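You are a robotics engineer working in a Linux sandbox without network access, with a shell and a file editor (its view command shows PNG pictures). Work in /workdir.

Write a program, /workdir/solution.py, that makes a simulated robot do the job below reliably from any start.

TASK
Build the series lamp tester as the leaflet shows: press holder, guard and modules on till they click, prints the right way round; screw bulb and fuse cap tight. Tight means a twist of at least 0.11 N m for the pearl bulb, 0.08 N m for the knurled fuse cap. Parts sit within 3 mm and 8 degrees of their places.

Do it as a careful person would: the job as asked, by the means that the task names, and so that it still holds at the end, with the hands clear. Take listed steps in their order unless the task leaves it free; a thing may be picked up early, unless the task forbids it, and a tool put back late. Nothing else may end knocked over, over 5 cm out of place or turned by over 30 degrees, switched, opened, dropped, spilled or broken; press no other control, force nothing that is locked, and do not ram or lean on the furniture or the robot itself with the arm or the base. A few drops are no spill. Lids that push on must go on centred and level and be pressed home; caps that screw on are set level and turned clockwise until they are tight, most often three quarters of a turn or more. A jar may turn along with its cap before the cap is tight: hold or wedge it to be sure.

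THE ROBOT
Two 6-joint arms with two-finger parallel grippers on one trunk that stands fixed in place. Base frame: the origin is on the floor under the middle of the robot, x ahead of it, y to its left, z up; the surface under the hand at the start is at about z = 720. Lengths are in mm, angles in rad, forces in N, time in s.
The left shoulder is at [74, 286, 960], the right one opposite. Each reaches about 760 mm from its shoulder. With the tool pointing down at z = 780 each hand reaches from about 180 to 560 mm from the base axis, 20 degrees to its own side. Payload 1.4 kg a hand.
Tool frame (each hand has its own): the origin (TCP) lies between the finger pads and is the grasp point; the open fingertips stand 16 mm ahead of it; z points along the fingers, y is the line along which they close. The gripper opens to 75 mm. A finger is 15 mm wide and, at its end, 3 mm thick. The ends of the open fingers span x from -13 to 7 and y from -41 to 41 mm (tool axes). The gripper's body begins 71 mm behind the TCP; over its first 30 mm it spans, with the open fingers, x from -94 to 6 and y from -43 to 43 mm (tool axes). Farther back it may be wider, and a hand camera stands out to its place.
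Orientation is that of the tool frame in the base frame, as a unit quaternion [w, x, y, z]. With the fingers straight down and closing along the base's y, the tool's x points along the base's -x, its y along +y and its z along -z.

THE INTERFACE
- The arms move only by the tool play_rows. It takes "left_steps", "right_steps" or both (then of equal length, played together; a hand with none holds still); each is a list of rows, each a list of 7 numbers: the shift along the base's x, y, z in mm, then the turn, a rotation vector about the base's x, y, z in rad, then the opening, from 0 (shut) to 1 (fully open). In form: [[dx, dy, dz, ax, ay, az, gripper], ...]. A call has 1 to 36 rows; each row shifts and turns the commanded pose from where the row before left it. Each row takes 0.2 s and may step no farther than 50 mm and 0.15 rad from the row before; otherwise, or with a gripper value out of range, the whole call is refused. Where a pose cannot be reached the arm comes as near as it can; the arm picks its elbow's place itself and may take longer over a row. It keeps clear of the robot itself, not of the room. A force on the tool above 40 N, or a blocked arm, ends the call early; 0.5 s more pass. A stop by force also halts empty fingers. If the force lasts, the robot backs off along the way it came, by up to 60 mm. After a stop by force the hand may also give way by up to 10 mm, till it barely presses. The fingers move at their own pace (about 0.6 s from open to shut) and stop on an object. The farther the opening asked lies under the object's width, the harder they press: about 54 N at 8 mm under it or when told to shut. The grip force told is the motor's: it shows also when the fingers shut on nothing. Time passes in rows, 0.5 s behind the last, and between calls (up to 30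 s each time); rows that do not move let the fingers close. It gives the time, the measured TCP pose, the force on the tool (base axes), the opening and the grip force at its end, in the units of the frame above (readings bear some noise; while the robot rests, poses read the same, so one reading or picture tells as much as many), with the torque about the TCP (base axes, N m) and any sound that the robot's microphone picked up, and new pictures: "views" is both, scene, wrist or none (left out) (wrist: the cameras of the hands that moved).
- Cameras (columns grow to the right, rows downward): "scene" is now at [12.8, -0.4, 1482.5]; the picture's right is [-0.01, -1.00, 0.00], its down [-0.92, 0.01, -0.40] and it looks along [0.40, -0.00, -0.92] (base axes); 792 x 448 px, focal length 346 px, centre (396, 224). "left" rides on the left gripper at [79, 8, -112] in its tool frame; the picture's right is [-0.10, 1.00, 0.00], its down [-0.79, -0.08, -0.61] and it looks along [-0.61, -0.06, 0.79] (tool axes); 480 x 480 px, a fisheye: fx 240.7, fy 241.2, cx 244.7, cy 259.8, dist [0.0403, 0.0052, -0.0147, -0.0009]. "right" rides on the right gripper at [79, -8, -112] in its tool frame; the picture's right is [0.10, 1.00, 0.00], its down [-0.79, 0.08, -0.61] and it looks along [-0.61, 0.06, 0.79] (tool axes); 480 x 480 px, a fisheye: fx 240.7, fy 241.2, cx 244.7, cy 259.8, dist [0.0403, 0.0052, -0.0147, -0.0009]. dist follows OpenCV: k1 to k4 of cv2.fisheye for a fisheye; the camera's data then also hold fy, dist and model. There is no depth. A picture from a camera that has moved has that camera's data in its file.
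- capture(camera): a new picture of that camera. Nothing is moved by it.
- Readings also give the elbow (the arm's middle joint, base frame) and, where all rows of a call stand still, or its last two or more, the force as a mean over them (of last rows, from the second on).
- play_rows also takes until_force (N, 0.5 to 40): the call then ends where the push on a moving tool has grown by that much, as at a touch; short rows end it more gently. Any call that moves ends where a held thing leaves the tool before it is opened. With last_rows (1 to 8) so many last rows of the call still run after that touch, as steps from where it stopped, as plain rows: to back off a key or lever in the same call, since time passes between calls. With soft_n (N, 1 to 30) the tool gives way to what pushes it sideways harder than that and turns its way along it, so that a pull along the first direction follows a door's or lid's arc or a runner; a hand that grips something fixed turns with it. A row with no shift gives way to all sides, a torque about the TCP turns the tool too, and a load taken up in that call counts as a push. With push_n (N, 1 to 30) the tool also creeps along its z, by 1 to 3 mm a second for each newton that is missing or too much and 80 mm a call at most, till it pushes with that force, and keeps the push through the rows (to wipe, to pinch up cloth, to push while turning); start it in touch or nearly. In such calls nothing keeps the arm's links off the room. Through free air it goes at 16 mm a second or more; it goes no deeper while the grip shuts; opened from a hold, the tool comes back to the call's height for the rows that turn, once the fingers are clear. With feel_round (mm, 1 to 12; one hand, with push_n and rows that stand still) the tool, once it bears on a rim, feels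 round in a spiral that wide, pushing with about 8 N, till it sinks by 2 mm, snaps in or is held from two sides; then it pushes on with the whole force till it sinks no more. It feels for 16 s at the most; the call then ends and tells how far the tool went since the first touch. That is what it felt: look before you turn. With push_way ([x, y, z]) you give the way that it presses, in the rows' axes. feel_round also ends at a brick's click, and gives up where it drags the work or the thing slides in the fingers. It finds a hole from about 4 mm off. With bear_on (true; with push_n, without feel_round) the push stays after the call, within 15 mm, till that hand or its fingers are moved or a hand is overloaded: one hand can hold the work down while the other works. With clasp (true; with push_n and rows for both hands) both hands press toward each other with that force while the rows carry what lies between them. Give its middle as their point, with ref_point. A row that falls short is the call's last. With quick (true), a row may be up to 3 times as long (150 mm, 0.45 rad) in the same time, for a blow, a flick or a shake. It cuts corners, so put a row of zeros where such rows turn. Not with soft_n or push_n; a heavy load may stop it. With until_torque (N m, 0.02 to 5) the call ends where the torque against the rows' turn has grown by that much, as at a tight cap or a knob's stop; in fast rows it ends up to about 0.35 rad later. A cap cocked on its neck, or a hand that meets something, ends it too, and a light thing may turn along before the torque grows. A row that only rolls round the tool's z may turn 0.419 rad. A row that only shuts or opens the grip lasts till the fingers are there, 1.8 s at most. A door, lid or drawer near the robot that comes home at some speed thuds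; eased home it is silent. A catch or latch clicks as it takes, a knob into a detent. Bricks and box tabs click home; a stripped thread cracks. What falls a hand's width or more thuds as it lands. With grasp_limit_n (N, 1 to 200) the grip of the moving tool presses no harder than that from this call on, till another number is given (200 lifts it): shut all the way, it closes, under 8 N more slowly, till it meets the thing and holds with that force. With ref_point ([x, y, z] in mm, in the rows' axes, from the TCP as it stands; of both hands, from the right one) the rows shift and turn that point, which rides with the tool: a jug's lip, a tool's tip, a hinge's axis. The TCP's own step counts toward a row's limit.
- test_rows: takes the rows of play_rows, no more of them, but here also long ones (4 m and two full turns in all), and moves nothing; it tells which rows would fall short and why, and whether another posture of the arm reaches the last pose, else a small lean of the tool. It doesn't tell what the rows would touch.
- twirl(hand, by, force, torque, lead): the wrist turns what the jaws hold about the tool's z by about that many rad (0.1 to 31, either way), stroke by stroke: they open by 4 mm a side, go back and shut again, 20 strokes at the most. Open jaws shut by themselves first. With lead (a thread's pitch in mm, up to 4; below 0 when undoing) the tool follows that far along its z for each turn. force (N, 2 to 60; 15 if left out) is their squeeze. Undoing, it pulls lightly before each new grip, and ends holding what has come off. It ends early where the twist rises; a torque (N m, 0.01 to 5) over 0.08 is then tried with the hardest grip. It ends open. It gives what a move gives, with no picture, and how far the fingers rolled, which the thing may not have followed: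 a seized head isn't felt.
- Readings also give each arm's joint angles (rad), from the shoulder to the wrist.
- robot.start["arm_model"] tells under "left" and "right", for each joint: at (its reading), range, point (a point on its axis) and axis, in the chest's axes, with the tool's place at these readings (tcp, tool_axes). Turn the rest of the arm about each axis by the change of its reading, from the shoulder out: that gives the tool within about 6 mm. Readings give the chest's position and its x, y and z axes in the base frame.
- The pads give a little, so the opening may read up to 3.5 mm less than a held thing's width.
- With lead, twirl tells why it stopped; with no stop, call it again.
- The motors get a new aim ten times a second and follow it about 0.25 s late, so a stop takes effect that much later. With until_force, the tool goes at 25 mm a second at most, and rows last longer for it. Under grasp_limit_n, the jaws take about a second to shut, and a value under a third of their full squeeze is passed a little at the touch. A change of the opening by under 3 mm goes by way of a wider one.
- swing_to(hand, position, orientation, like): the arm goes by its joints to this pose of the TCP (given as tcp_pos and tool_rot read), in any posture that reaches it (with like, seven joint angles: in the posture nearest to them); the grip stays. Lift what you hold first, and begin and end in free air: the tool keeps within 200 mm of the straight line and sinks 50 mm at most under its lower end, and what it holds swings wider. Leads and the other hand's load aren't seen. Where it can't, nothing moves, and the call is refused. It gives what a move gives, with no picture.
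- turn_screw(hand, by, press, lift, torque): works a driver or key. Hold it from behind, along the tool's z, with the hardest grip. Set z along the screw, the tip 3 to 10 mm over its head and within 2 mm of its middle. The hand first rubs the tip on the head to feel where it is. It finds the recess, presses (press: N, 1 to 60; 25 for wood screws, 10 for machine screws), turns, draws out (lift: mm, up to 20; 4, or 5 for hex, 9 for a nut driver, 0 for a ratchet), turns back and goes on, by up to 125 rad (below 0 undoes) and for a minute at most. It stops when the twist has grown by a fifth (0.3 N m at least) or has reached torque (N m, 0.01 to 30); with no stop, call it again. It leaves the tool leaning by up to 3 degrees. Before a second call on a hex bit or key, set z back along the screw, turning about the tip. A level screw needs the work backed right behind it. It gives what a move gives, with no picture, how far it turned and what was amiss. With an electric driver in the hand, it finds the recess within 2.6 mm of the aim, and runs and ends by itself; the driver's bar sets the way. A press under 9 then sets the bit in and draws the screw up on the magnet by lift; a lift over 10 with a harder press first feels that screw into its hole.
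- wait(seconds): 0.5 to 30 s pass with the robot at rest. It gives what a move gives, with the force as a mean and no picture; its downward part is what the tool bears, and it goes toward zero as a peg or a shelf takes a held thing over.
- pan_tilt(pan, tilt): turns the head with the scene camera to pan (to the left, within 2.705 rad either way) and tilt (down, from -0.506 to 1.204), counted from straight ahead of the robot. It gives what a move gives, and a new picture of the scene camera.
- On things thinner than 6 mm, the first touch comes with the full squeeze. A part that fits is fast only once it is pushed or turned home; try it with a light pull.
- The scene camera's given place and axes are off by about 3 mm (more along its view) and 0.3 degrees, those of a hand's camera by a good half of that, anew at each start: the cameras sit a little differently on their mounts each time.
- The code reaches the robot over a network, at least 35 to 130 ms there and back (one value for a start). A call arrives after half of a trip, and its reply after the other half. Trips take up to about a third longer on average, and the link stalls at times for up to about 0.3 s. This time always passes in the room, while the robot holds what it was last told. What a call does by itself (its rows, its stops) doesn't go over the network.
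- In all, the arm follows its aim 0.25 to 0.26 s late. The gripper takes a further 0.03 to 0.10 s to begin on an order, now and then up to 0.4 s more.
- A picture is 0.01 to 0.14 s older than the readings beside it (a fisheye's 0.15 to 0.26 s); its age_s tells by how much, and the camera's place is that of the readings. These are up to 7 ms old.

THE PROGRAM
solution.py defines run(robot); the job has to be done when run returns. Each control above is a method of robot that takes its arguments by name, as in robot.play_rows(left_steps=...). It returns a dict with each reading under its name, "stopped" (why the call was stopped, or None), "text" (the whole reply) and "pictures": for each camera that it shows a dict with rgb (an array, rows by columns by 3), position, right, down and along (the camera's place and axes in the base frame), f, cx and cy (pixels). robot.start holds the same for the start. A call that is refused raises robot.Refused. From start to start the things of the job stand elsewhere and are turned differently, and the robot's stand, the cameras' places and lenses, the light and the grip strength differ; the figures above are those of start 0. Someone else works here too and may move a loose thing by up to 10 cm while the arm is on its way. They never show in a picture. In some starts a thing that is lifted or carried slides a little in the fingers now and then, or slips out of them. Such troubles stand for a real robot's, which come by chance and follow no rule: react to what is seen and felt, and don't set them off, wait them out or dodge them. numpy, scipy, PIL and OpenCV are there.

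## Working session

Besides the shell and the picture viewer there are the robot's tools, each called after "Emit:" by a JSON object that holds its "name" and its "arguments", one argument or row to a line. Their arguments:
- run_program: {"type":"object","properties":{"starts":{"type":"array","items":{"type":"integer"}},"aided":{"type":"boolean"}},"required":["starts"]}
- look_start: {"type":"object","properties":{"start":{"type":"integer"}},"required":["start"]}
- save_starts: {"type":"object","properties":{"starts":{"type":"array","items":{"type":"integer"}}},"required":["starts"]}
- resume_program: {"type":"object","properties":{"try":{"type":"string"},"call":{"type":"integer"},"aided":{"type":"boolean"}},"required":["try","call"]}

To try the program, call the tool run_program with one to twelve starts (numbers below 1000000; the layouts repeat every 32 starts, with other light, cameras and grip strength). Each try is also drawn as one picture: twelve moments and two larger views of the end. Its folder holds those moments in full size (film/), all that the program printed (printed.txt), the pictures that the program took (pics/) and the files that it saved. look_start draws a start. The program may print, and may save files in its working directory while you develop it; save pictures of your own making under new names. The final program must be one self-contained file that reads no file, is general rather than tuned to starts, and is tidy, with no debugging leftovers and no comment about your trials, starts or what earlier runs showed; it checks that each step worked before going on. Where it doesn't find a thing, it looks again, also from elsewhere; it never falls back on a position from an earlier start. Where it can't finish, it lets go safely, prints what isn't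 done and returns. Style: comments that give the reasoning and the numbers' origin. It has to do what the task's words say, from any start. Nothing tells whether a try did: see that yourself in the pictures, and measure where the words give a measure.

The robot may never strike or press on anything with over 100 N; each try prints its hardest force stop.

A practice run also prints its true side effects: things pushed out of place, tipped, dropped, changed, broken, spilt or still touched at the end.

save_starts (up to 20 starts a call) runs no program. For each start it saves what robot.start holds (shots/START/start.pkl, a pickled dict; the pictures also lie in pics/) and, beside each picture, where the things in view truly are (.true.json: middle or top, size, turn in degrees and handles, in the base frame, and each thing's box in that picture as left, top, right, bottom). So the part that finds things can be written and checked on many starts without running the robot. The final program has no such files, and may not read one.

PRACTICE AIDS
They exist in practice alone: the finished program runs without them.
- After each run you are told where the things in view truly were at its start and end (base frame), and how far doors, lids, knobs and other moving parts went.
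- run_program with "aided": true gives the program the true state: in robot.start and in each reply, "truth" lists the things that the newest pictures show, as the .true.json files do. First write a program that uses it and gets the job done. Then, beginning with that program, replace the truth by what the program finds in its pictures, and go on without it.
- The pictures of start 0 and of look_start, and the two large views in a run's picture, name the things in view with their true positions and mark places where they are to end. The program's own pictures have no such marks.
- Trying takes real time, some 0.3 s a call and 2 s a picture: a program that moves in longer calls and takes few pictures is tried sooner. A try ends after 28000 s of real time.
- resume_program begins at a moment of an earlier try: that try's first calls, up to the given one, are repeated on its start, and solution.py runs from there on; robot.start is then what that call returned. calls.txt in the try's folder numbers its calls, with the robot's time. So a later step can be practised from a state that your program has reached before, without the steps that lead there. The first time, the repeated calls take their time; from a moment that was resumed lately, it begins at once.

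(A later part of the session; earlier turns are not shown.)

```bash
cd /workdir; cat src/p3*.py src/p4*.py
```

```text
# ---------------------------------------------------------------------------------- pictures

# Where a colour meets its surroundings, this mix of red, green and blue falls from inside to
# outside.  The other colours may be lighter or darker than what is behind them.
TONES = {'dark': (-1 / 3, -1 / 3, -1 / 3), 'print': (1 / 3, 1 / 3, 1 / 3), 'red': (1, -.6, -.4),
         'pink': (1, -.8, -.2), 'green': (-.5, 1, -.2), 'brass': (0, -.3, -.7)}
# A finger's corners in the tool's frame, y counted from its pad.
FINGER = np.array([(7, 0, 16), (7, 3, 16), (-4, 0, 16), (-4, 3, 16), (8, 24, -52),
                   (12, 24, -72), (12, 0, -72), (-62, 0, -72), (-62, 20, -72)], float)
# Likewise the ends of its two edges that stand out best in the hand's own camera: the inner and the outer one.
FINGER_EDGES = np.array([[(-7, -.3, 12), (-32, .62, -17)], [(7, 2.65, 13), (7, 5.66, -4)]])


def mount(hand):
    """The hand camera's pose in the tool's frame, as the robot gives it."""
    side = SIDE[hand]
    axes = [[-.0975 * side, -.7871, -.609], [.9952, -.0771 * side, -.0597 * side], [0, -.612, .7908]]
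    return pose((79.2, 7.7 * side, -112.3), Rotation.from_matrix(axes).as_matrix())


def sample(image, pixels, how=cv2.INTER_LINEAR):
    flat = pixels.reshape(-1, 2).astype(np.float32)
    grid = np.pad(flat, ((0, 1024 - len(flat) % 1024), (0, 0))).reshape(-1, 1024, 2)    # remap wants rows
    found = cv2.remap(image, grid, None, how).reshape((-1,) + image.shape[2:])
    return found[:len(flat)].reshape(pixels.shape[:-1] + image.shape[2:])


def spread(image, size):
    return cv2.dilate(image.astype(np.uint8), np.ones((size, size), np.uint8))


class View:
    """A picture of a hand's fisheye, with the joint readings at which it was taken."""

    def __init__(self, picture, hand, joints, opening, rig):
        self.lens, self.hand, self.joints = picture, hand, joints
        self.rgb = cv2.GaussianBlur(picture['rgb'].astype(np.float32), (0, 0), .6)
        self.camera = rig.camera(hand, joints)
        self.free = np.zeros(self.rgb.shape[:2], np.uint8)          # 1 where the room shows
        cv2.circle(self.free, (int(picture['cx']), int(picture['cy'])), 262, 1, -1)     # the lens's circle
        self.free[:3] = self.free[:, :3] = self.free[:, -3:] = 0
        self.free[326:, 68:422] = 0                                 # the gripper's body
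        for side in (-1, 1):
            finger = carry(self.camera @ inv(rig.mounts[hand]), (FINGER + Y * opening / 2) * [1, side, 1])
            self.free[self.silhouette(finger, 2)] = 0

    @cached_property
    def shades(self):
        """Logarithms of lightness, of red over green, and of blue over green."""
        red, green, blue = cv2.split(np.log(self.rgb + 6))
        return np.dstack([(red + green + blue) / 3, red - green, blue - green])

    def colours(self, table):
        """Masks of the kit's colours.  They are judged against the table's shade, which cancels the camera's cast."""
        light, red, blue = cv2.split(self.shades - table)
        pale, dark = (light > -.6) & (red < .3), (light < -.4) & (abs(red) < .35)
        masks = {'dark': dark, 'white': pale, 'metal': red < .3, 'print': pale, 'red': red > .55,
                 'green': (red < -.1) | (light > 0), 'brass': dark | (blue < -.2), 'beige': (blue < .03) | dark,
                 'pink': (red > .25) & (red < .6) & (blue > -.02), 'cream': (red - blue > .12) & pale}
        return {name: spread(mask, 3) for name, mask in masks.items()}

    def stand_out(self, mask):
        """For the pixels under the mask: how much (0 to 1) they differ from the plain surface that most of them show."""
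        v, u = np.array(np.nonzero(mask)) / 240 - 1
        terms = np.c_[u ** 0, u, v, u * u, u * v, v * v]            # the light changes slowly over the picture
        miss = shades = self.shades[mask] - np.median(self.shades[mask], 0)
        for scale in (2, 1.5, 1):
            weighed = terms / (1 + np.sum((miss / [.15, .04, .04] / scale) ** 2, 1, keepdims=True)) ** 2
            miss = shades - terms @ np.linalg.solve(weighed.T @ terms + np.eye(6), weighed.T @ shades)
        light, red, blue = miss.T
        # Grain tints a surface by 0.03 at most, and shadows darken it by up to 0.6.
        return np.clip(np.max([np.hypot(red, blue) / .035, light / .12, -light / .55], 0) - 1, 0, 1)

    @cached_property
    def strokes(self):
        """For eight directions of the normal: how well (0 to 100) an edge like that passes by each pixel."""
        tones = (800 * np.log(self.rgb + 20)).astype(np.float32)
        slopes = [cv2.Sobel(tones, cv2.CV_32F, *order, scale=1 / 8) for order in ((1, 0), (0, 1))]
        strongest = np.hypot(*slopes).argmax(2)[..., None]
        dx, dy = (np.take_along_axis(slope, strongest, 2)[..., 0] for slope in slopes)
        # An edge rises by 3 % a pixel somewhere; grain stays under half of that.
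        edge = (cv2.Canny(dx.astype(np.int16), dy.astype(np.int16), 14, 26, L2gradient=True) > 0) * self.free
        return np.array([cv2.GaussianBlur(spread(100 * edge * np.cos(np.arctan2(dy, dx) - k * np.pi / 8) ** 4, 3), (0, 0), .7)
                         for k in range(8)])

    @cached_property
    def busy(self):
        """Where edges lie so close together that no bare surface shows between them."""
        return cv2.morphologyEx((self.strokes.max(0) > 50).astype(np.uint8), cv2.MORPH_CLOSE, np.ones((19, 19), np.uint8))

    def project(self, points):
        local, lens = carry(inv(self.camera), points), self.lens
        radius = np.hypot(local[..., 0], local[..., 1]) + 1e-9
        angle = np.arctan2(radius, local[..., 2])
        bent = angle * np.polyval(np.r_[lens['dist'][::-1], 1], np.minimum(angle ** 2, 2))
        return local[..., :2] * (bent / radius)[..., None] * [lens['f'], lens['fy']] + [lens['cx'], lens['cy']]

    def slopes(self, points):
        """How the points' pixels move with them: an array of 2 x 3 matrices."""
        return np.stack([self.project(points + .1 * axis) - self.project(points) for axis in (X, Y, Z)], -1) / .1

    def sees(self, pixels):
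        return sample(self.free, pixels, cv2.INTER_NEAREST) > 0

    def silhouette(self, points, margin=0):
        mask = np.zeros_like(self.free)
        cv2.fillConvexPoly(mask, cv2.convexHull(np.round(self.project(points)).astype(np.int32)), 1)
        return spread(mask, 2 * margin + 1) > 0

    def without(self, shape, margin=3):
        """The same picture with this shape masked out."""
        view = copy.copy(self)
        for solid in shape:
            if solid.high > solid.low:
                view.free = view.free * ~self.silhouette(solid.hull(), margin)
        return view

    def without_edges(self, shape, T, scenery):
        """The same picture with a band masked out along those edges of the shape that the scenery leaves in sight."""
        view = copy.copy(self)
        view.free = self.free.copy()
        for u, v in self.edges(shape, T, scenery, 2)[1].round().astype(int):
            cv2.circle(view.free, (int(u), int(v)), 2, 0, -1)
        return view

    def edges(self, shape, T, scenery=(), spacing=3.):
        """The shape's edge points in sight: places, pixels, outward normals there, and colours."""
        eye = carry(inv(T), self.camera[:3, 3])
        step = round(spacing * np.linalg.norm(eye) / self.lens['f'], 1)
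        runs = [(run, solid.colour) for solid in shape for run in solid.edges(eye, step)]
        edges = np.concatenate([run for run, _ in runs] + [np.zeros((0, 3, 3))])
        colours = np.array([colour for run, colour in runs for _ in run])
        points = carry(T, edges[:, 0])
        pixels = self.project(points)
        along, out = (self.project(carry(T, edges[:, 0] + .1 * edges[:, k])) - pixels for k in (1, 2))
        normals = unit(along[:, ::-1] * [-1, 1])
        normals *= np.sign(np.sum(normals * out, 1))[:, None]
        keep = ~hidden(shape, edges[:, 0], eye) & ~hidden(scenery, points, self.camera[:3, 3])
        return points[keep], pixels[keep], normals[keep], colours[keep]

    def nearest_edges(self, pixels, normals, tones, reach):
        """For each point: how far along its normal the picture's edge lies, and its strength."""
        steps = np.arange(-reach - 1.5, reach + 1.51, .5)
        line = pixels[:, None] + normals[:, None] * steps[:, None]
        along = normals[:, None, ::-1] * [-1, 1]
        profile = sum(sample(self.rgb, line + k * along) for k in (-1, 0, 1)) / 3
        fall = profile[:, :-4] - profile[:, 4:]
        fall = np.where(tones.any(1)[:, None], np.sum(fall * tones[:, None], 2), np.linalg.norm(fall, axis=2) / 1.7)
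        before, here, after, steps = fall[:, :-2], fall[:, 1:-1], fall[:, 2:], steps[3:-3]
        peak = (here >= before) & (here > after) & (here > 0) & self.sees(line[:, 3:-3])
        merit = np.where(peak, np.sqrt(abs(here)) * np.exp(-.5 * (steps / reach) ** 2), 0)
        best = np.arange(len(pixels)), merit.argmax(1)
        a, b, c = before[best], here[best], after[best]
        return steps[best[1]] + .25 * (a - c) / np.minimum(a - 2 * b + c, -1e-6), np.where(merit[best] > 0, b, 0)


@dataclass
class Fit:
    pose: np.ndarray
    score: float = 0.       # the share of the shape's edge points that lie on an edge of the picture
    count: int = 0
    cov: np.ndarray = None


def doubt(sigmas, axes=np.eye(3)):
    """The covariance of a pose whose shifts and turns along these axes have such deviations."""
    both = np.kron(np.eye(2), axes)
    return both @ np.diag(np.square(sigmas)) @ both.T


def fit_fuse(view, shape, guess, cov, scenery):
    """The fuse has mirror ends and next to no edges, but nothing near it is as yellow as its body.

    So the patch that the body should cover, less a blurred copy, is slid over the picture's yellowness.
    """
    body, eye = shape[0], view.camera[:3, 3]
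    ring, normals = outline(body.size, .6)
    points = carry(guess, ring + Z * np.arange(body.low + .2, body.high, .4)[:, None, None])
    facing = np.maximum(0, np.sum(unit(eye - points) * (normals @ guess[:3, :3].T), -1))
    facing *= ~hidden(scenery, points, eye) & view.sees(view.project(points))
    if facing.sum() < 10:
        return Fit(guess)
    middle = np.average(points, (0, 1), facing[..., None] + 0 * points)
    centre, slope = view.project(middle), view.slopes(middle)
    patch = np.histogram2d(*(view.project(points) - centre).reshape(-1, 2).T[::-1], np.arange(-24.5, 25), weights=facing.ravel())[0]
    patch = ndimage.gaussian_filter(np.minimum(patch / np.median(patch[patch > 0]), 1), 1.2).astype(np.float32)
    patch -= ndimage.gaussian_filter(patch, 3)
    yellow = -sample(view.shades[..., 2], centre + grid(range(-34, 35), range(-34, 35))[..., 1::-1])
    likeness = cv2.resize(cv2.matchTemplate(yellow, patch, cv2.TM_CCORR) / np.sum(patch ** 2), None, fx=10, fy=10, interpolation=cv2.INTER_CUBIC)
    shifts = (grid(range(210), range(210))[..., 1::-1] - 104.5) / 10
    J = np.c_[slope, np.cross(middle - guess[:3, 3], slope)]
    weight = np.linalg.inv(J @ cov @ J.T + .3 ** 2 * np.eye(2))
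    best = np.unravel_index(np.where(np.sum(shifts @ weight * shifts, -1) < 4 ** 2, likeness, -1).argmax(), likeness.shape)
    # In the fingers or in its pad the body is yellower than its surroundings by 0.35 to 0.7.
    return Fit(nudge(guess, cov @ J.T @ weight @ shifts[best]), min(1, likeness[best] / .45), 50)


def robust_step(J, offsets, strength, reach, cov, strayed):
    """The change of some unknowns that best takes edge points by their offsets, and its covariance.

    The unknowns have strayed so far from a guess with covariance cov.  A clear edge is good to 0.7 pixels.
    """
    step, prior = np.zeros_like(strayed), np.linalg.inv(cov)
    for scale in np.geomspace(reach, max(.6, reach / 5), 6):        # outliers count less and less
        weights = np.clip(strength / 10, 0, 1) * (strength > 2) / (1 + ((offsets - J @ step) / scale) ** 2) ** 2 / .7 ** 2
        left = np.linalg.inv(J.T @ (J * weights[:, None]) + prior)
        step = left @ (J.T @ (weights * offsets) - prior @ strayed)
    return step, left


def fit(view, shape, guess, cov, reaches=(6, 4, 3, 2, 2), start=None, scenery=(), spacing=3):
    """Moves the shape from guess, as far as cov makes likely, till its edges lie on the picture's.

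    A seventh unknown tells by how many pixels blur makes light things seem to grow.
    """
    if shape[0].colour == 'beige':
        return fit_fuse(view, shape, guess, cov, scenery)
    T, bloom = guess if start is None else start, 0.
    prior = block_diag(cov, .3 ** 2)
    for reach in reaches:
        found = view.edges(shape, T, scenery, spacing)
        points, pixels, normals, colours = (values[view.sees(found[1])] for values in found)
        if len(points) < 8:
            return Fit(T)
        tones = np.array([TONES.get(colour, (0, 0, 0)) for colour in colours])
        offsets, strength = view.nearest_edges(pixels, normals, tones, reach)
        slope = np.einsum('ni,nij->nj', normals, view.slopes(points))
        J = np.c_[slope, np.cross(points - T[:3, 3], slope), (colours == 'print') * 1. - (colours == 'dark')]
        offsets -= J[:, 6] * bloom
        step, left = robust_step(J, offsets, strength, reach, prior, np.r_[gap(T, guess), bloom])
        T, bloom = nudge(T, step), bloom + step[6]
    on_edge = (abs(offsets - J @ step) < 1) & (strength > 3)
    return Fit(T, on_edge.mean(), len(points), left[:6, :6])


def fit_mount(view, opening):
    """The camera's true pose on the tool, from where the open fingers' edges show.  It is some 1.5 mm off the given one."""
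    view, found = copy.copy(view), np.zeros(4)          # its shift, and the pixels by which blur thins the fingers
    view.free = np.ones_like(view.free)
    sides = np.array([[1, 1, 1], [1, -1, 1]])[:, None, None]
    points = (np.linspace(FINGER_EDGES[:, 0], FINGER_EDGES[:, 1], 12, axis=1) + Y * opening / 2) * sides
    outward = np.array([-Y, Y])[:, None] * sides
    for reach in (8, 4, 2):
        view.camera = mount(view.hand) @ pose(found[:3])
        pixels = view.project(points)
        normals = unit(np.gradient(pixels, axis=2)[..., ::-1] * [-1, 1])
        normals *= np.sign(np.sum(normals * (view.project(points + outward) - pixels), -1, keepdims=True))
        pixels, normals = pixels.reshape(-1, 2), normals.reshape(-1, 2)
        offsets, strength = view.nearest_edges(pixels, normals, np.tile(TONES['dark'], (len(pixels), 1)), reach)
        slope = np.einsum('ni,nij->nj', normals, view.slopes(points.reshape(-1, 3))) @ view.camera[:3, :3]
        J = -np.c_[slope, np.ones(len(slope))]
        found += robust_step(J, offsets + found[3], strength, reach, np.diag([2, 2, 2, .3]) ** 2, found)[0]
    return mount(view.hand) @ pose(found[:3])


def best_fit(view, shape, guess, cov, starts, scenery=(), spacing=3):
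    """A fit from the most promising of several starting poses."""
    rough = max((fit(view, shape, guess, cov, (9, 6, 3), start, scenery, spacing) for start in starts),
                key=lambda found: found.score * min(found.count, 20))
    return fit(view, shape, guess, cov, (3, 2, 2), rough.pose, scenery)


def grid(xs, ys, z=0.):
    return np.stack(np.meshgrid(xs, ys, [z], indexing='ij'), -1)[:, :, 0].astype(float)


# ------------------------------------------------------------------------------- calibration

LANDMARKS = ('case', 'left pad', 'right pad', 'leaflet')


class Rig:
    """A Kalman filter over all that is unknown but steady.  Every picture of a landmark ties it together."""

    # An arm's errors: its six joints' offsets, its shoulder's shift and tilt, and its gripper's shift.
    # Their means and deviations were measured on the arms.
    USUAL = [0, .016, 0, 0, 0, 0, 0, 0, -5.8, .002, -.018, -.5, .4, -4.7]
    SPREAD = [.012, .012, .015, .045, .04, .045, 20, 8, 4, .003, .006, .6, .6, 1.3]

    def __init__(self):
        self.mounts = {hand: mount(hand) for hand in SIDE}
        self.state = np.r_[self.USUAL, self.USUAL, np.zeros(4 * len(LANDMARKS))]    # landmarks: place and yaw
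        self.cov = np.eye(len(self.state))
        for hand in SIDE:
            # The errors cancel at the TCP to some 1.5 mm when the hand is straight ahead of its shoulder.
            joints, span = inverse(hand, tool((430, 300 * SIDE[hand], 920))), self.span(hand)
            J = self.slope(lambda rig: rig.tool(hand, joints)[:3, 3], span)[:, span]
            self.cov[np.ix_(span, span)] = np.linalg.inv(np.diag(np.power(self.SPREAD, -2.)) + J.T @ J / 1.5 ** 2)

    @staticmethod
    def span(name):
        if name in SIDE:
            return np.arange(14) + 14 * list(SIDE).index(name)
        return np.arange(4) + 28 + 4 * LANDMARKS.index(name)

    def slope(self, function, span):
        """How a function of the rig changes with this span of its state."""
        value, rig = function(self), copy.copy(self)
        slope = np.zeros((len(value), len(self.state)))
        for k in span:
            rig.state = self.state + 1e-4 * (np.arange(len(self.state)) == k)
            slope[:, k] = (function(rig) - value) / 1e-4
        return slope

    def errors(self, hand):
        """The joints' offsets, and the poses that stand before and behind the ideal arm."""
        offsets, shift, tilt, gripper_shift = np.split(self.state[self.span(hand)], [6, 9, 11])
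        return offsets, pose(shoulder(hand) + shift, rot([*tilt, 0])) @ pose(-shoulder(hand)), pose(gripper_shift)

    def tool(self, hand, joints):
        """Where the tool truly is at these readings."""
        offsets, before, behind = self.errors(hand)
        return before @ forward(hand, joints + offsets) @ behind

    def solve(self, hand, T):
        """The readings at which the tool truly is at a pose, or at each of an array of poses."""
        offsets, before, behind = self.errors(hand)
        return inverse(hand, inv(before) @ T @ inv(behind)) - offsets

    def camera(self, hand, joints):
        return self.tool(hand, joints) @ self.mounts[hand]

    def landmark(self, name):
        *place, yaw = self.state[self.span(name)]
        return pose(place, rot(Z * yaw))

    def put(self, name, T):
        """Forgets what was known of a landmark and takes T for a rough guess."""
        span = self.span(name)
        self.state[span] = *T[:3, 3], yaw_of(T)
        self.cov[span] = self.cov[:, span] = 0
        self.cov[span, span] = np.square([20, 20, .3, .1])

    def age(self, hand):
        """Allows for change since the last picture: the arm sags by its posture, and the loose case creeps."""
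        for span, sigmas in ((self.span(hand)[:6], .0006), (self.span('case'), [.3, .3, 0, .0015])):
            self.cov[span, span] += np.square(sigmas)

    def linearise(self, view, name, seen):
        """How far the landmark as seen from the camera lies from its place, and the slope of that."""
        def miss(rig):
            return gap(rig.camera(view.hand, view.joints) @ seen, rig.landmark(name))
        return miss(self), self.slope(miss, np.r_[self.span(view.hand), self.span(name)])

    def expect(self, view, name):
        """The covariance of where this view shows the landmark."""
        slope = self.linearise(view, name, inv(view.camera) @ self.landmark(name))[1]
        return slope @ self.cov @ slope.T + doubt([1.5, 1.5, 1.5, .005, .005, .006])

    def learn(self, view, name, found):
        # The gears have play; a pad's bevelled edges are less sure still.
        noise = found.cov + doubt([.7, .7, .7, .002, .002, .004]) * (1 if name == 'case' else 5)
        seen, before = inv(view.camera) @ found.pose, self.state
        for _ in range(3):
            error, slope = self.linearise(view, name, seen)
            gain = self.cov @ slope.T @ np.linalg.inv(slope @ self.cov @ slope.T + noise)
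            self.state = before - gain @ (error + slope @ (before - self.state))
        self.cov = self.cov - gain @ slope @ self.cov
        view.camera = self.camera(view.hand, view.joints)
```

```bash
cd /workdir; cat src/p5*.py src/p6*.py
```

```text
# --------------------------------------------------------------------------------- the bench

class Bench:
    """What is known of the things on the table, and the ways of finding them in pictures."""

    def __init__(self):
        self.rig = Rig()
        self.table_shade = {}       # for each hand's camera
        self.found = []             # the landmarks that have been seen
        self.fitted = []            # the parts that are in the case
        self.entered = {}           # for one that is in its mouth but not yet fast: its height over the seat
        self.loose = {}             # the poses of those that stand or lie about
        self.let_down = []          # (part, place) where a close look did not find it

    def shape(self, landmark):
        if landmark != 'case':
            return {'left pad': PAD + [PAD_HOLE], 'right pad': PAD, 'leaflet': LEAFLET}[landmark]
        shape = CASE + [FUSE_TUBE]
        for part in PARTS:
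            if part in self.fitted:
                shape += placed(part.shape, pose(part.seat))
            elif part.hole:
                shape.append(mark(part.hole, part.seat[:2] + (0,), 'dark'))
        return shape

    def fixtures(self, but=None):
        return [solid for name in self.found if name != but for solid in placed(self.shape(name), self.rig.landmark(name))]

    def parts(self, but=None):
        poses = {**self.loose, **{part: up(self.seat(part), height) for part, height in self.entered.items()}}
        return [solid for part, T in poses.items() if part is not but for solid in placed(part.shape, T)]

    def seat(self, part):
        return self.rig.landmark('case') @ pose(part.seat)

    def at_mouth(self, part, T):
        return np.hypot(*gap(T, self.seat(part))[:2]) < 15

    def rise(self, part, T):
        """How far the part at pose T must go straight up to be well free."""
        return 10 + (part.mouth + part.over if self.at_mouth(part, T) else part.sunk)

    def floor(self, points):
        """The height of the table, pad or panel under each point."""
        height = np.full(points.shape[:-1], TABLE)
        for name in set(self.found) - {'leaflet'}:
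            T = self.rig.landmark(name)
            height[self.shape(name)[0].distance(carry(inv(T), points) * [1, 1, 0] - Z) < 0] = T[2, 3]
        return height

    def sight(self, view, name, least=.4):
        """Fits a landmark near where it is expected, if at least that share of it is in sight."""
        view.camera = self.rig.camera(view.hand, view.joints)
        shape, guess, cov = self.shape(name), self.rig.landmark(name), self.rig.expect(view, name)
        view = view.without(self.parts() + (self.fixtures(but=name) if name == 'leaflet' else []))
        scenery = self.fixtures(but=name) if 'pad' in name else ()
        if view.sees(view.edges(shape, guess, scenery)[1]).sum() < least * len(view.edges(shape, guess)[1]) + 20:
            return Fit(guess)
        shifts = [np.arange(-n, n + 1) * 16 for n in np.minimum(np.sqrt(np.diag(cov)[:2]) // 7, 2)]
        rough = best_fit(view, shape, guess, cov, [pose(shift) @ guess for shift in grid(*shifts).reshape(-1, 3)], scenery, 7)
        # A fit may catch on a side's lower edge, which is often sharper than the upper one.
        hops = [fit(view, shape, guess, cov, (3, 2, 2), pose(4 * hop) @ rough.pose, scenery) for hop in (X, Y, -X, -Y)]
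        return max([rough] + hops, key=lambda found: found.score)

    def track(self, view, name, least=.4):
        """Learns from the landmark if the view shows it where it is expected.  Returns its pose in that view, or None."""
        found = self.sight(view, name, least)
        if found.score < .65:
            return None
        seen = inv(view.camera) @ found.pose
        self.rig.learn(view, name, found)
        return view.camera @ seen

    def rough_place(self, views, masks, name, places, yaws):
        """The pose at which the landmark's face best covers the masks, with a margin round it that doesn't."""
        def votes(points):
            pixels = [view.project(points) for view in views]
            # A miss weighs three hits, or poses that put more of it in sight would win.
            return sum(view.sees(p) * (4. * sample(mask, p, cv2.INTER_NEAREST) - 3) for view, mask, p in zip(views, masks, pixels))
        face = self.shape(name)[0]
        inside = carry(face.frame, grid(*(np.linspace(-.45, .45, 6) * size for size in face.size)).reshape(-1, 3))
        margin = carry(face.frame, outline(tuple(np.add(face.size, 36)), sum(face.size) / 14)[0])
        places = places[votes(places + inside.mean(0)) > 0]
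        if not len(places):
            return None
        merits = np.array([votes(places[:, None] + carry(turn(Z * yaw), inside)).mean(1)
                           - votes(places[:, None] + carry(turn(Z * yaw), margin)).mean(1) for yaw in yaws])
        yaw, place = np.unravel_index(merits.argmax(), merits.shape)
        return pose(places[place], rot(Z * yaws[yaw]))

    def find_landmarks(self, views):
        """Finds the case, the pads beside it and the leaflet behind it, and calibrates the arms on them."""
        for hand in set(SIDE) - set(self.table_shade):
            pixels = [(view, view.project(grid(range(250, 700, 10), range(-480, 481, 10), TABLE)))
                      for view in views if view.hand == hand]
            self.table_shade[hand] = np.median(np.vstack([sample(view.shades, p)[view.sees(p)] for view, p in pixels]), 0)
        self.found = []
        for name in LANDMARKS:
            x, y, _ = self.rig.landmark('case')[:3, 3]
            xs, ys, height, most = {'case': ((330, 720), (-350, 350), PANEL, 45),
                                    'left pad': ((280, 720), (y + 150, 600), PAD_TOP['left pad'], 45),
                                    'right pad': ((280, 720), (-600, y - 150), PAD_TOP['right pad'], 45),
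                                    'leaflet': ((x + 70, x + 350), (y - 300, y + 300), TABLE, 24)}[name]
            if name == 'leaflet':           # it has the wall's colour, but is full of drawings
                masks = [view.busy for view in views]
                open_views = [view.without(self.fixtures()) for view in views]
            else:
                masks = [view.colours(self.table_shade[view.hand])[self.shape(name)[0].colour] for view in views]
                open_views = views
            places = grid(np.arange(*xs, 12), np.arange(*ys, 12), height).reshape(-1, 3)
            T = self.rough_place(open_views, masks, name, places, np.radians(np.arange(-most, most + 1, 4)))
            if T is None:
                continue
            self.rig.put(name, T)
            if name == 'leaflet':           # it is only kept clear of, so its best picture will do
                found, view = max(((self.sight(view, name), view) for view in views), key=lambda pair: pair[0].score)
                if found.score > .6:
                    self.rig.learn(view, name, found)
                self.found.append(name)
                continue
            # The fullest views come first; the others get a second turn once those have narrowed things down.
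            waiting = sorted(views, key=lambda view: -view.sees(view.edges(self.shape(name), T)[1]).sum())
            for least in (.6, .35):
                waiting = [view for view in waiting if self.track(view, name, least) is None]
            if len(waiting) < len(views):
                self.found.append(name)
            for view in views:
                view.camera = self.rig.camera(view.hand, view.joints)

    @lru_cache(8)
    def study(self, view):
        """Masks of the view: where it shows the table, a pad or the panel, how much something stands out from
        those, and for each colour, where it may belong to a part.
        """
        # The table reaches some 350 and 600 mm from the case; what lies far from the camera is too small to tell.
        table = grid(range(-330, 331, 20), range(-580, 581, 20), TABLE - PANEL) + self.rig.landmark('case')[:3, 3]
        surface = view.silhouette(table[np.linalg.norm(table - view.camera[:3, 3], axis=-1) < 520]).astype(np.uint8)
        for number, name in enumerate(reversed(self.found), 2):     # the leaflet stands behind the rest
            shape = placed(self.shape(name), self.rig.landmark(name))
            surface[view.silhouette(hull(shape[:2]), 5)] = 0
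            if name != 'leaflet':
                surface[view.silhouette(carry(shape[0].frame, outline(tuple(np.subtract(shape[0].size, 12)), 10)[0]))] = number
            for solid in shape[len(CASE if name == 'case' else PAD):]:      # holes and fittings
                surface[view.silhouette(solid.hull(), 3)] = 0
        surface *= view.free
        odd = np.zeros(surface.shape, np.float32)
        for number in set(np.unique(surface)) - {0}:
            odd[surface == number] = view.stand_out(surface == number)
        possible = spread((odd > .3) | (surface == 0), 3)
        return surface > 0, odd, {name: mask * possible for name, mask in view.colours(self.table_shade[view.hand]).items()}

    def spots(self, views, colour):
        """Places 30 mm apart at which most views show something unknown of this colour."""
        points = grid(np.arange(210, 750, 3), np.arange(-570, 570, 3))
        points[..., 2] = self.floor(points)
        seen = filled = 0
        for view in views:
            plain, odd, colours = self.study(view)
            pixels = view.project(points + 6 * Z)
            clear = sample(view.without(self.parts(), 6).free * plain, pixels, cv2.INTER_NEAREST)
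            seen += clear
            filled += clear * sample(spread(colours[colour] * (odd > .7), 5), pixels, cv2.INTER_NEAREST)
        active = filled > .7 * seen
        tiles, counts = np.unique(np.c_[np.argwhere(active) // 10, points[active][:, 2]], axis=0, return_counts=True)
        return [np.r_[points[int(i) * 10, int(j) * 10, :2] + 13.5, z] for i, j, z in tiles[counts > 2]]

    def match(self, views, part, T, scenery, slack):
        """Slides the part about pose T.  Returns the best share of its edges that has an edge of the
        picture on it and the right colour inside, and where that is.
        """
        shifts = grid(*[np.arange(-slack, slack + 1, 3)] * 2)
        middle, total, weight = carry(T, part.middle), 0, 0
        for view in views:
            _, pixels, normals, names = view.edges(part.shape, T, scenery)
            slide = view.project(middle + shifts) - view.project(middle)
            slide, on, inside = (p.round().astype(int) @ [1, view.free.shape[1]]        # indices into a flat picture
                                 for p in (slide[..., None, :], pixels, pixels - 1.5 * normals))
            way = np.round(np.arctan2(normals[:, 1], normals[:, 0]) * 8 / np.pi).astype(int) % 8
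            free = view.free.take(slide + on, mode='clip')
            hits = view.strokes.take(slide + on + way * view.free.size, mode='clip') * free
            for name in set(names):
                hits[..., names == name] *= self.study(view)[2][name].take(slide + inside[names == name], mode='clip')
            total += hits.sum(-1) / 100 / (len(pixels) + 1)
            weight += free.sum(-1) / (len(pixels) + 1)
        merit = total / (weight + .25)          # what is barely in sight must not win by luck
        best = np.unravel_index(merit.argmax(), merit.shape)
        return merit[best], pose(shifts[best]) @ T

    def guesses(self, views, part, poses, slack):
        """Tries poses of the part that lie close together.  Returns for each: merit, pose, views and scenery."""
        place = carry(poses[0], part.middle) + 5 * Z
        scenery = [solid for solid in self.fixtures() + self.parts() if solid.distance(place) < 80]
        views = [view for view in views if view.sees(view.project(place)) and not hidden(scenery, place, view.camera[:3, 3])]
        views = sorted(views, key=lambda view: np.linalg.norm(view.camera[:3, 3] - place))[:3]
        return [self.match(views, part, T, scenery, slack) + (views, scenery) for T in poses if views]

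    def refine(self, views, part, T, scenery):
        """Fits the part in each view.  Returns the share of all edge points that fit, and the best pose."""
        options = []
        # A fallen part may lean on something, but that has to fit clearly better than lying flat.
        for rise, tilt, trust in ((2, .01, 1), (4, .15, .87))[:1 if T[2, 2] > .999 else 2]:
            cov = doubt([4, 4, rise, tilt, tilt, .15])
            fits = [fit(view, part.shape, T, cov, (5, 4, 3, 2), scenery=scenery, spacing=2) for view in views]
            good = [found.score * found.count for found in fits]
            options.append((trust * sum(good) / (sum(found.count for found in fits) + 10), fits[np.argmax(good)].pose))
        return max(options, key=lambda option: option[0])

    def trust(self, views, part, T):
        """Clutter fits any small shape.  A true part stands out from what it is on, and has a bare band round it."""
        shares = np.array([[.04, .2], [.02, .1]])       # where little of either shows, it counts as filled by a fifth
        for view in views:
            plain, odd, _ = self.study(view)
            plain = plain & (view.without(self.parts()).free > 0)
            body = np.any([view.silhouette(solid.hull()) for solid in placed(part.shape, T)], 0)
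            for share, mask in zip(shares, (body, spread(body, 25) > spread(body, 7))):
                share += np.array([odd[mask & plain].sum(), np.sum(mask & plain)]) / (mask.sum() + 1)
        filled, spilt = shares[:, 0] / shares[:, 1]
        return filled * (1 - spilt) ** 2

    def search(self, views, part, tumbled=False, last=None):
        """Looks for the part, round its last pose if that is given.  Returns how sure the best find is, and its pose."""
        def weight(T, views):
            """It has likely stayed upright and where it was; a find that has misled before counts less."""
            stayed = last is not None and np.linalg.norm(carry(T, part.middle) - carry(last, part.middle)) < 10
            misled = sum(other is part and np.linalg.norm(place - T[:3, 3]) < 15 for other, place in self.let_down)
            return self.trust(views, part, T) * (.87 + .13 * T[2, 2]) * 1.4 ** stayed * .7 ** misled

        def near(place):
            return last is None or np.hypot(*(place - carry(last, part.middle))[:2]) < 140
        self.loose.pop(part, None)
        stances, seat, fixtures = part.stances(15, tumbled), self.seat(part), placed(self.shape('case'), self.rig.landmark('case'))
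        core = part.middle + np.multiply.outer([0, .3, .6], hull(part.shape) - part.middle)
        guesses = []
        for spot in filter(near, self.spots(views, part.shape[0].colour)):
            if spot[2] < PANEL - 5 or tumbled:
                in_pad = [pose(-Z * part.sunk)] if part.sunk and TABLE + 5 < spot[2] < PANEL - 5 else []
                guesses += self.guesses(views, part, pose(spot) @ np.array(stances + in_pad), 21)
        guesses = [guess for guess in guesses if distance(fixtures, carry(guess[1], core)).min() > -1]
        if last is not None:
            guesses += self.guesses(views, part, [last], 6)
        if tumbled and near(seat[:3, 3]):           # it may be stuck in its mouth, level or cocked
            tilts = [rot(Z * k * np.pi / 6) @ X * tilt for k in range(12) for tilt in part.cocks] + [0 * X]
            guesses += self.guesses(views, part, [up(seat, share * part.mouth) @ turn(tilt) for share in (1, .5) for tilt in tilts], 12)
        distinct = []
        for merit, T, nearest, scenery in sorted(guesses, key=lambda guess: -guess[0]):
            if len(distinct) == 100:
                break
            if not any(alike(T, other[1], 8, .4) for other in distinct):
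                distinct.append((merit * weight(T, nearest), T, nearest, scenery))
        finds = [(0, None)]
        for promise, T, nearest, scenery in sorted(distinct, key=lambda guess: -guess[0])[:8]:
            if 1.2 * promise > max(sure for sure, _ in finds):
                share, T = self.refine(nearest, part, T, scenery)
                finds.append((share * self.match(nearest, part, T, scenery, 3)[0] * weight(T, nearest), T))
        return max(finds, key=lambda find: find[0])

    def depth(self, view, part, seat):
        """How high the view shows the part over its seat; None if it is not in its mouth."""
        starts = [up(seat, height) for height in np.arange(0, part.mouth + 1, 4)]
        found = best_fit(view, part.shape, seat, doubt([.4, .4, 8, .004, .004, .01]), starts, self.fixtures())
        # An empty hole has edges enough for a fit, but not the part's colours inside them.
        merit = self.match([view], part, found.pose, self.fixtures(), 0)[0]
        #@ dbg('check', part, found.pose, f'{found.score:.2f}/{found.count} merit {merit:.2f} {g6(gap(found.pose, seat))}')
        height = gap(found.pose, seat)[2]
        # Parts give 0.24 or more, holes under 0.2.
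        return height if found.score * merit > .22 and -3 < height < part.mouth - 3 else None

    def contrast(self, view, part, T):
        """By how much the part's print at pose T is lighter where it should be than opposite there."""
        pixels = view.project(carry(T, np.array(part.light) * np.array([[[1, 1, 1]], [[-1, -1, 1]]])))
        light, dark = sample(view.shades, pixels)[..., 0]
        return np.mean((light - dark) * view.sees(pixels).all(0))

    def turn_right(self, view, part, T):
        """The upright part's pose, turned half round if its print says so."""
        poses = [fit(view, part.shape, T @ turn(Z * yaw), doubt([2, 2, 2, .01, .01, .05]), (3, 2, 2)).pose for yaw in (0, np.pi)]
        return max(poses, key=lambda T: self.contrast(view, part, T))


# ---------------------------------------------------------------------------------- the arms

OPEN = 75.
# Measured on the arms, joint by joint: the stiffness (N m a rad), and a dying shake that is just
# wide enough to break the joint's friction.
STIFFNESS = np.array([80, 80, 80, 10, 10, 10.])
SHAKE = np.outer([1.5, 1.5, -1.3, -1.3, 1.1, 1.1, -.9, -.9, .7, .7, 0], [4.9, 14, -7, 7, 7, 7]) / 1000


def lag(hand, joints):
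    """How far each moving joint was measured to trail its aim.  The shoulder's friction grows with the reach."""
    reach = np.hypot(*(forward(hand, joints)[:3, 3] - shoulder(hand))[:2])
    return np.array([4, 5.5 + reach / 45, 9.5, 8.5, 8, 7]) / 1000


def room(joints):
    """How far the joints stay from their limits; negative where they are beyond them or NaN."""
    return np.nan_to_num(np.minimum(joints - JOINT_LOW, JOINT_HIGH - joints).min(-1), nan=-1)


class Arm:
    """One arm: its readings, and moves that make up for its soft and sticking joints."""

    def __init__(self, robot, hand, rig):
        self.robot, self.hand, self.rig = robot, hand, rig
        self.reading = robot.start
        self.start_afresh()
        self.opening = OPEN
        self.part = self.held = None        # the part in the fingers, and its pose in the tool's frame
        self.gripped = 0.                   # how wide that part read when it was taken
        self.clicked = False
        self.set_fingers(OPEN)
        rig.mounts[hand] = fit_mount(self.look(), OPEN)

    @property
    def joints(self):
        w, x, y, z = self.reading[self.hand + '_tool_rot']
        return inverse(self.hand, pose(self.reading[self.hand + '_tcp_pos'], Rotation.from_quat([x, y, z, w]).as_matrix()))

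    @property
    def width(self):
        return self.reading[self.hand + '_grip_width']

    @property
    def pose(self):
        return self.pose_at(self.joints)

    @property
    def load(self):
        """The held part's shape, where it is now."""
        return placed(self.part.shape, self.pose @ self.held) if self.part else []

    def start_afresh(self):
        self.aim = self.joints              # where the joints would stand without friction
        self.adrift = np.ones(6, bool)      # the joints whose aim is only a guess

    def pose_at(self, joints):
        return self.rig.tool(self.hand, joints)

    def solve(self, T):
        return self.rig.solve(self.hand, T)

    def raised(self, T, height):
        """T lifted straight up, and leant outward about its origin if it would be out of reach."""
        outward = unit((T[:3, 3] - shoulder(self.hand)) * [1, 1, 0])
        leant = np.array([nudge(T, np.r_[Z * height, np.cross(outward, Z) * tilt]) for tilt in np.arange(0, .7, .02)])
        return leant[np.minimum(room(self.solve(leant)), .15).argmax()]

    def play(self, path, still=1, views='none', **options):
        """Aims the joints along the path.  Returns whether the robot played it to its end."""
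        steps = []
        for joints in path:
            step = gap(forward(self.hand, joints), forward(self.hand, self.aim))
            count = int(max(np.linalg.norm(step[:3]) / 45, np.linalg.norm(step[3:]) / .14)) + 1     # a row's limits
            steps += [step / count] * count
            self.aim = joints
        rows = [[*map(float, step), float(min(1, self.opening / OPEN))] for step in steps + [np.zeros(6)] * still]
        for first in range(0, len(rows), 36):
            options[self.hand + '_steps'] = rows[first:first + 36]
            try:
                self.reading = self.robot.play_rows(views=views, **options)
            except self.robot.Refused as refusal:
                self.start_afresh()
                raise Trouble(f'a move was refused ({refusal})') from refusal
            self.clicked |= any(line.startswith('heard') and 'snap' in line for line in self.reading['text'].split('\n'))
            stopped = self.reading['stopped']
            if stopped:                     # the robot now aims at the pose it has
                self.start_afresh()
            if self.part and ('left the tool' in (stopped or '') or self.width < self.gripped - 3.5):
                name, self.part = self.part.name, None
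                raise Trouble(f'the {name} slipped out of the fingers')
            if stopped:
                return False
        return True

    def line(self, start, T, pace=1.):
        """Joints, row by row, that take the tool straight from those at start to pose T."""
        end = self.solve(T)
        if room(end) < -.02:
            raise Trouble('a pose is out of reach')
        A = forward(self.hand, start)
        step = gap(forward(self.hand, end), A)
        count = int(max(np.linalg.norm(step[:3]) / 30, np.linalg.norm(step[3:]) / .1, abs(end - start).max() / .12) / pace) + 1
        shares = np.arange(1, count + 1) / count
        blend = start + np.outer(shares, end - start)
        straight = inverse(self.hand, np.array([pose(A[:3, 3] + share * step[:3], forward(self.hand, joints)[:3, :3])
                                                for share, joints in zip(shares, blend)]))
        return straight if room(straight).min() > -.02 else blend

    def follow(self, path, free=True, **options):
        """Takes the joints along the path, each aimed ahead by its lag.  free: nothing is touched."""
        start, trail = self.joints, lag(self.hand, path[-1])
        lead, aims = self.aim - start, []
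        for joints, step in zip(path, np.diff(np.vstack([start, path]), axis=0)):
            lead = lead + np.minimum(abs(step) / .003, 1) * (trail * np.sign(step) - lead)
            aims.append(joints + lead)
        done = self.play(aims, **options)
        if done and free:
            if not alike(self.pose, self.pose_at(path[-1]), 35, .15):
                self.start_afresh()
                return False
            # A joint that has moved trails by its lag; what it missed beyond that is sag.
            moved = (abs(self.joints - start) > .012) & (abs(lead) > .9 * trail)
            self.aim = self.aim + moved * np.where(self.adrift, 1, .4) * (self.joints - path[-1])
            self.adrift &= ~moved
        return done

    def move(self, *poses, pace=1., free=True):
        path = [self.joints]
        for T in poses:
            path += list(self.line(path[-1], T, pace))
        if not self.follow(path[1:], free) and free:
            raise Trouble(f'the {self.hand} arm did not get there ({self.reading["stopped"] or "it fell short"})')

    def bearing(self, joints, force):
        """The aim that makes the arm at these joints bear straight down with this force.

        Just aiming the tool lower would also push it sideways, as the wrist is softer than the rest.
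        """
        return joints - jacobian(self.hand, joints + self.rig.errors(self.hand)[0])[2] / 1000 * force / STIFFNESS

    def shake(self, T, force=0):
        return self.play(self.bearing(self.solve(T), force) + SHAKE)

    def land(self, T, within):
        """Comes to rest close to T.  A sticking joint can't make small steps, but settles near its aim when shaken."""
        if not alike(T, self.pose, 8, .03):
            self.move(T, pace=.7)
        foot, sag = self.held if self.part else pose(), np.zeros(6)
        for _ in range(4):
            if alike(T @ foot, self.pose @ foot, (within, within, 1.8), .012):
                return
            if self.shake(T):
                missed = np.where(self.adrift, 1, .5) * (self.joints - self.aim)
                self.aim, sag, self.adrift = self.aim + missed, sag + missed, np.zeros(6, bool)
        if not alike(T, self.pose, 4, .03):         # so it was not sag, but something in its way
            self.aim, self.adrift = self.aim - sag, np.ones(6, bool)

    def push(self, force):
        return self.play(np.linspace(self.aim, self.bearing(self.joints, force), 5)[1:], still=2)

    def set_fingers(self, opening, **options):
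        self.part, self.opening = None, opening
        self.play([], still=2, **options)

    def look(self):
        """A picture with the arm at rest; one taken on the move would be older than the readings."""
        for _ in range(4):
            before = self.joints
            self.play([], views='wrist')
            if abs(self.joints - before).max() < .004:
                break
        opening = max(self.width, 14)       # or the fingers' masks would cover the thin fuse
        return View(self.reading['pictures'][self.hand], self.hand, self.joints, opening, self.rig)
```

```bash
cd /workdir; cat src/p7*.py
```

```text
# ---------------------------------------------------------------------------------- planning

PAD_MIDDLE = np.array([1.5, 0, 10.5])       # 5.5 mm from a finger's end and from both its edges
SPARE = 14.                                 # by how much the fingers open wider than a part
REGRIP = 3.                                 # the cost of setting a part down and taking it anew


def gripper_points():
    """Points on the shut gripper, in the tool's frame; the fourth column is -1 or 1 on a finger.

    The fingers, the camera and the wrist's motor were measured in the other hand's pictures.
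    """
    points = [(x, side * y, z, side) for side in (-1, 1)
              for z, back in ((16, -4), (9, -10), (2, -16), (-9, -25), (-21, -35), (-40, -55), (-57, -90))
              for x in np.linspace(back, 7, int((7 - back) / (9 - z / 4)) + 2) for y in (0, 3 + (16 - z) * .31)]
    points += [(x, y, z, 0) for x in (-94, -60, -27, 8) for y in (-43, -14, 14, 43) for z in (-71, -101)]
    points += [(x, y, z, 0) for x in (50, 77, 99) for y in (-19, 19) for z in (-111, -133)]
    points += [(x - 44, y, z, 0) for x, y, _ in outline((192,), 40)[0] for z in (-145, -210)]
    return np.array(points)


GRIPPER = gripper_points()
# Away from the fingertips the gripper's shape and place are less sure, so it keeps up to 8 mm more off.
MARGIN = np.clip((9 - GRIPPER[:, 2]) / 8, 0, 8)


def gripper(T, opening):
    """The gripper's points for an array of tool poses and openings."""
    points = GRIPPER[:, :3] + np.multiply.outer(np.asarray(opening) / 2, np.outer(GRIPPER[:, 3], Y))
    return points @ T[..., :3, :3].swapaxes(-1, -2) + T[..., None, :3, 3]


def clearance(obstacles, points, margin=0):
    """For each set of points: how far it stays from the obstacles and the table."""
    middle = points.mean((0, 1))
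    radius = np.linalg.norm(points - middle, axis=-1).max()
    near = [solid for solid in obstacles if solid.distance(middle) < radius + 25]
    return (np.minimum(distance(near, points), points[..., 2] - TABLE) - margin).min(-1)


def shortfall(value, wanted, scale):
    """The cost of a value that falls short of the wanted one; 1 if it does so by scale."""
    return (np.fmax(0, wanted - value) / scale) ** 2


@lru_cache(None)
def grips(part):
    """The ways to hold a part: tool poses in its frame, its widths there, and their costs.

    The fingers always close across the part's axis, on two flats or on a diameter.
    """
    found = []
    for rank, (low, high, widths) in enumerate(part.holds):
        for quarter, pitch, back in itertools.product(range(max(1, 4 // len(part.symmetry))), np.arange(-30, 30) * np.pi / 30, (0, 5)):
            corner = 5.5 * (abs(np.cos(pitch)) + abs(np.sin(pitch)))
            height = low + corner if abs(pitch) < np.pi / 2 else high - corner
            # Holding it 5 mm short keeps the fingertips off the table when a thin part lies there.
            grip = turn(Z * quarter * np.pi / 2) @ tool((-back * np.sign(pitch), 0, height), 0, pitch) @ pose(-PAD_MIDDLE)
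            width = widths[-1 + quarter % 2]
            if distance(part.shape, gripper(grip, width + 1.5)).min() > 0:
                found.append((grip, width, rank + back / 5))
    return [np.array(column) for column in zip(*found)]


class Planner:
    """Chooses hands, grips, places for a change of grip, and ways through the air."""

    def __init__(self, bench, arms):
        self.bench, self.arms = bench, arms
        self.failed = []        # the tool's poses at which a grip on the present part has failed

    def obstacles(self, but):
        return self.bench.fixtures() + self.bench.parts(but)

    def costs(self, arm, part, T, tools, widths, seated=False, least=0):
        """What it costs to hold the part at pose T, for each of its symmetric turns and each tool pose in its frame."""
        tools = T @ part.symmetry[:, None] @ tools
        joints = arm.solve(tools)
        slack = np.minimum(room(joints), room(arm.solve(up(tools, self.bench.rise(part, T)))))
        tilt, slope = np.arccos(np.clip(-tools[..., 2, 2], -1, 1)), tools[..., 2, 1]
        # An upright tool sees and feels best, and a stretched elbow wavers; both count most at the seat.
        cost = (2.5 if seated else 1) * (tilt ** 2 + shortfall(joints[..., 2], -.4, 1.1))
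        cost += 5 * slope ** 2 + shortfall(slack, .3, .2) + shortfall(slack, .1, .05)
        possible = (slack > 0) & (tilt < 1.15) & (abs(slope) < .4)
        cost[~possible] = np.inf
        if possible.any():
            opening = np.minimum(np.broadcast_to(widths, cost.shape)[possible] + SPARE, OPEN)
            # The fingertips may end close over what the part stands on, but should pass walls with 5 mm to spare.
            clear, passing = (clearance(self.obstacles(part), gripper(up(tools[possible], rise), opening), MARGIN) for rise in (0, 8))
            cost[possible] += np.where(clear > least, shortfall(clear, 1.5, 2) + shortfall(passing, 5, 3), np.inf)
        return cost

    def grip_costs(self, part, T, seated=False, least=0):
        """The costs for each arm, symmetric turn and grip."""
        tools, widths, own = grips(part)
        return np.array([self.costs(arm, part, T, tools, widths, seated, least) + own / 2 for arm in self.arms])

    def stops(self, part, tumbled):
        """Poses on free places of the table, in easy reach, at which the part could be set down."""
        places = grid(range(320, 521, 20), range(-440, 441, 20), TABLE).reshape(-1, 3)
        places = places[distance(self.obstacles(part), places + 8 * Z) > 60]
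        spots = {tuple(min(places, key=lambda place: np.hypot(place[0] - 340, place[1] - y))) for y in (-300, -120, 0, 120, 300)}
        return [pose(spot) @ T for spot in sorted(spots) for T in part.stances(30, tumbled)]

    def at_seat(self, part):
        """For each arm and grip: the cost of putting the part into its seat."""
        return self.grip_costs(part, self.bench.seat(part), seated=True).min(1)

    def detours(self, part, tumbled):
        """The stops, the cost of getting the part home from each, and the same for each arm and grip by way of one."""
        stops, straight = self.stops(part, tumbled), self.at_seat(part)
        at_stops = np.array([self.grip_costs(part, T).min(1) for T in stops])
        ready = np.array([part.ready(T) for T in stops])[:, None, None]
        by_stop = np.full_like(straight, np.inf)
        for _ in range(4):          # each round allows for one more stop
            from_stops = REGRIP + (at_stops + np.minimum(by_stop, np.where(ready, straight, np.inf))).min((1, 2))
            by_stop = (at_stops + from_stops[:, None, None]).min(0)
        return stops, from_stops, by_stop

    def pick(self, part):
        """The arm, the tool's pose in the part's frame, and the part's width, for picking it up."""
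        T = self.bench.loose[part]
        here = self.grip_costs(part, T, least=-2)           # T is only good to 2 mm
        tools = T @ part.symmetry[:, None] @ grips(part)[0]
        for arm, costs in zip(self.arms, here):
            # Among equals it keeps to the posture that it has; the camera should see the part; what failed is avoided.
            costs += .1 * np.nan_to_num(abs(arm.solve(tools) - arm.joints).max(-1))
            costs += hidden(self.obstacles(part), carry(T, part.middle), (tools @ mount(arm.hand))[..., :3, 3])
            costs += sum(abs(tools - failed)[..., :3, :3].max((-1, -2)) < .3 for failed in self.failed)
        total = here + np.where(part.ready(T), self.at_seat(part), np.inf)[:, None]
        if total.min() > REGRIP:
            total = np.minimum(total, here + self.detours(part, not upright(T))[2][:, None])
        if np.isinf(total.min()):
            raise Trouble(f'no grip gets the {part.name} home from where it is')
        arm, spin, grip = np.unravel_index(total.argmin(), total.shape)
        return self.arms[arm], part.symmetry[spin] @ grips(part)[0][grip], grips(part)[1][grip]

    def destination(self, arm, taken_at, home=True):
        """Where the held part goes next: its pose, and whether that is its seat.  Failing all else it goes back."""
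        def option(T, seated, onward):
            # The true grip is a little off the planned one; fingertips that touch down early do no harm.
            costs = self.costs(arm, part, T, inv(arm.held)[None], arm.gripped, seated, -3)[:, 0] + onward
            return costs.min(), T @ part.symmetry[costs.argmin()], seated
        part, options = arm.part, [(np.inf, taken_at, False)]
        if home and part.ready(taken_at):
            options.append(option(self.bench.seat(part), True, 0))
        if options[-1][0] > REGRIP:
            stops, from_stops, _ = self.detours(part, not upright(taken_at))
            options += [option(T, False, onward) for T, onward in zip(stops, from_stops)]
        return min(options, key=lambda option: option[0])[1:]

    def stroke(self, part, longest):
        """The arm, grip, width and falling angles of the best stroke on a seated part, of so many 15 degree steps at most."""
        costs = self.grip_costs(part, self.bench.seat(part), seated=True)
        options = []
        for steps in range(min(2, longest), longest + 1):
            worst = np.max([np.roll(costs, k, 1) for k in range(steps + 1)], 0) + 10 / (steps + 1)  # short ones need more regrips
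            options.append((worst.min(), steps, np.unravel_index(worst.argmin(), worst.shape)))
        cost, steps, (arm, spin, grip) = min(options)
        if np.isinf(cost):
            raise Trouble(f'no hand can work on the {part.name} in its seat')
        angles = (spin - np.arange(3 * steps + 1) / 3) * 2 * np.pi / len(part.symmetry)
        return self.arms[arm], grips(part)[0][grip], grips(part)[1][grip], angles

    def route(self, arm, goal):
        """Poses that lead up, across and down to the goal, as low as leaves 20 mm of room on the way across."""
        start, step = arm.pose, gap(goal, arm.pose)
        if np.hypot(*step[:2]) < 20 and np.linalg.norm(step[3:]) < .15:
            return [goal]
        obstacles = self.obstacles(arm.part)
        load = carry(arm.held, hull(arm.part.shape)) if arm.part else np.zeros((0, 3))
        options = []
        for height in np.arange(min(start[2, 3], goal[2, 3]), 1030, 15):
            ends = [arm.raised(T, height - T[2, 3]) if height > T[2, 3] else T for T in (start, goal)]
            if room(arm.solve(np.array(ends))).min() < -.02:
                continue
            way = np.array([ends[0]] + [arm.pose_at(joints) for joints in arm.line(arm.solve(ends[0]), ends[1], .6)])
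            points = np.concatenate([gripper(way, max(arm.width, arm.opening)), [carry(T, load) for T in way]], 1)
            clear = clearance(obstacles, points).min()
            options.append((min(clear, 20) - height / 100, ends))
            if clear >= 20:
                break
        if not options:
            raise Trouble('a pose is out of reach')
        return max(options, key=lambda option: option[0])[1] + [goal]
```

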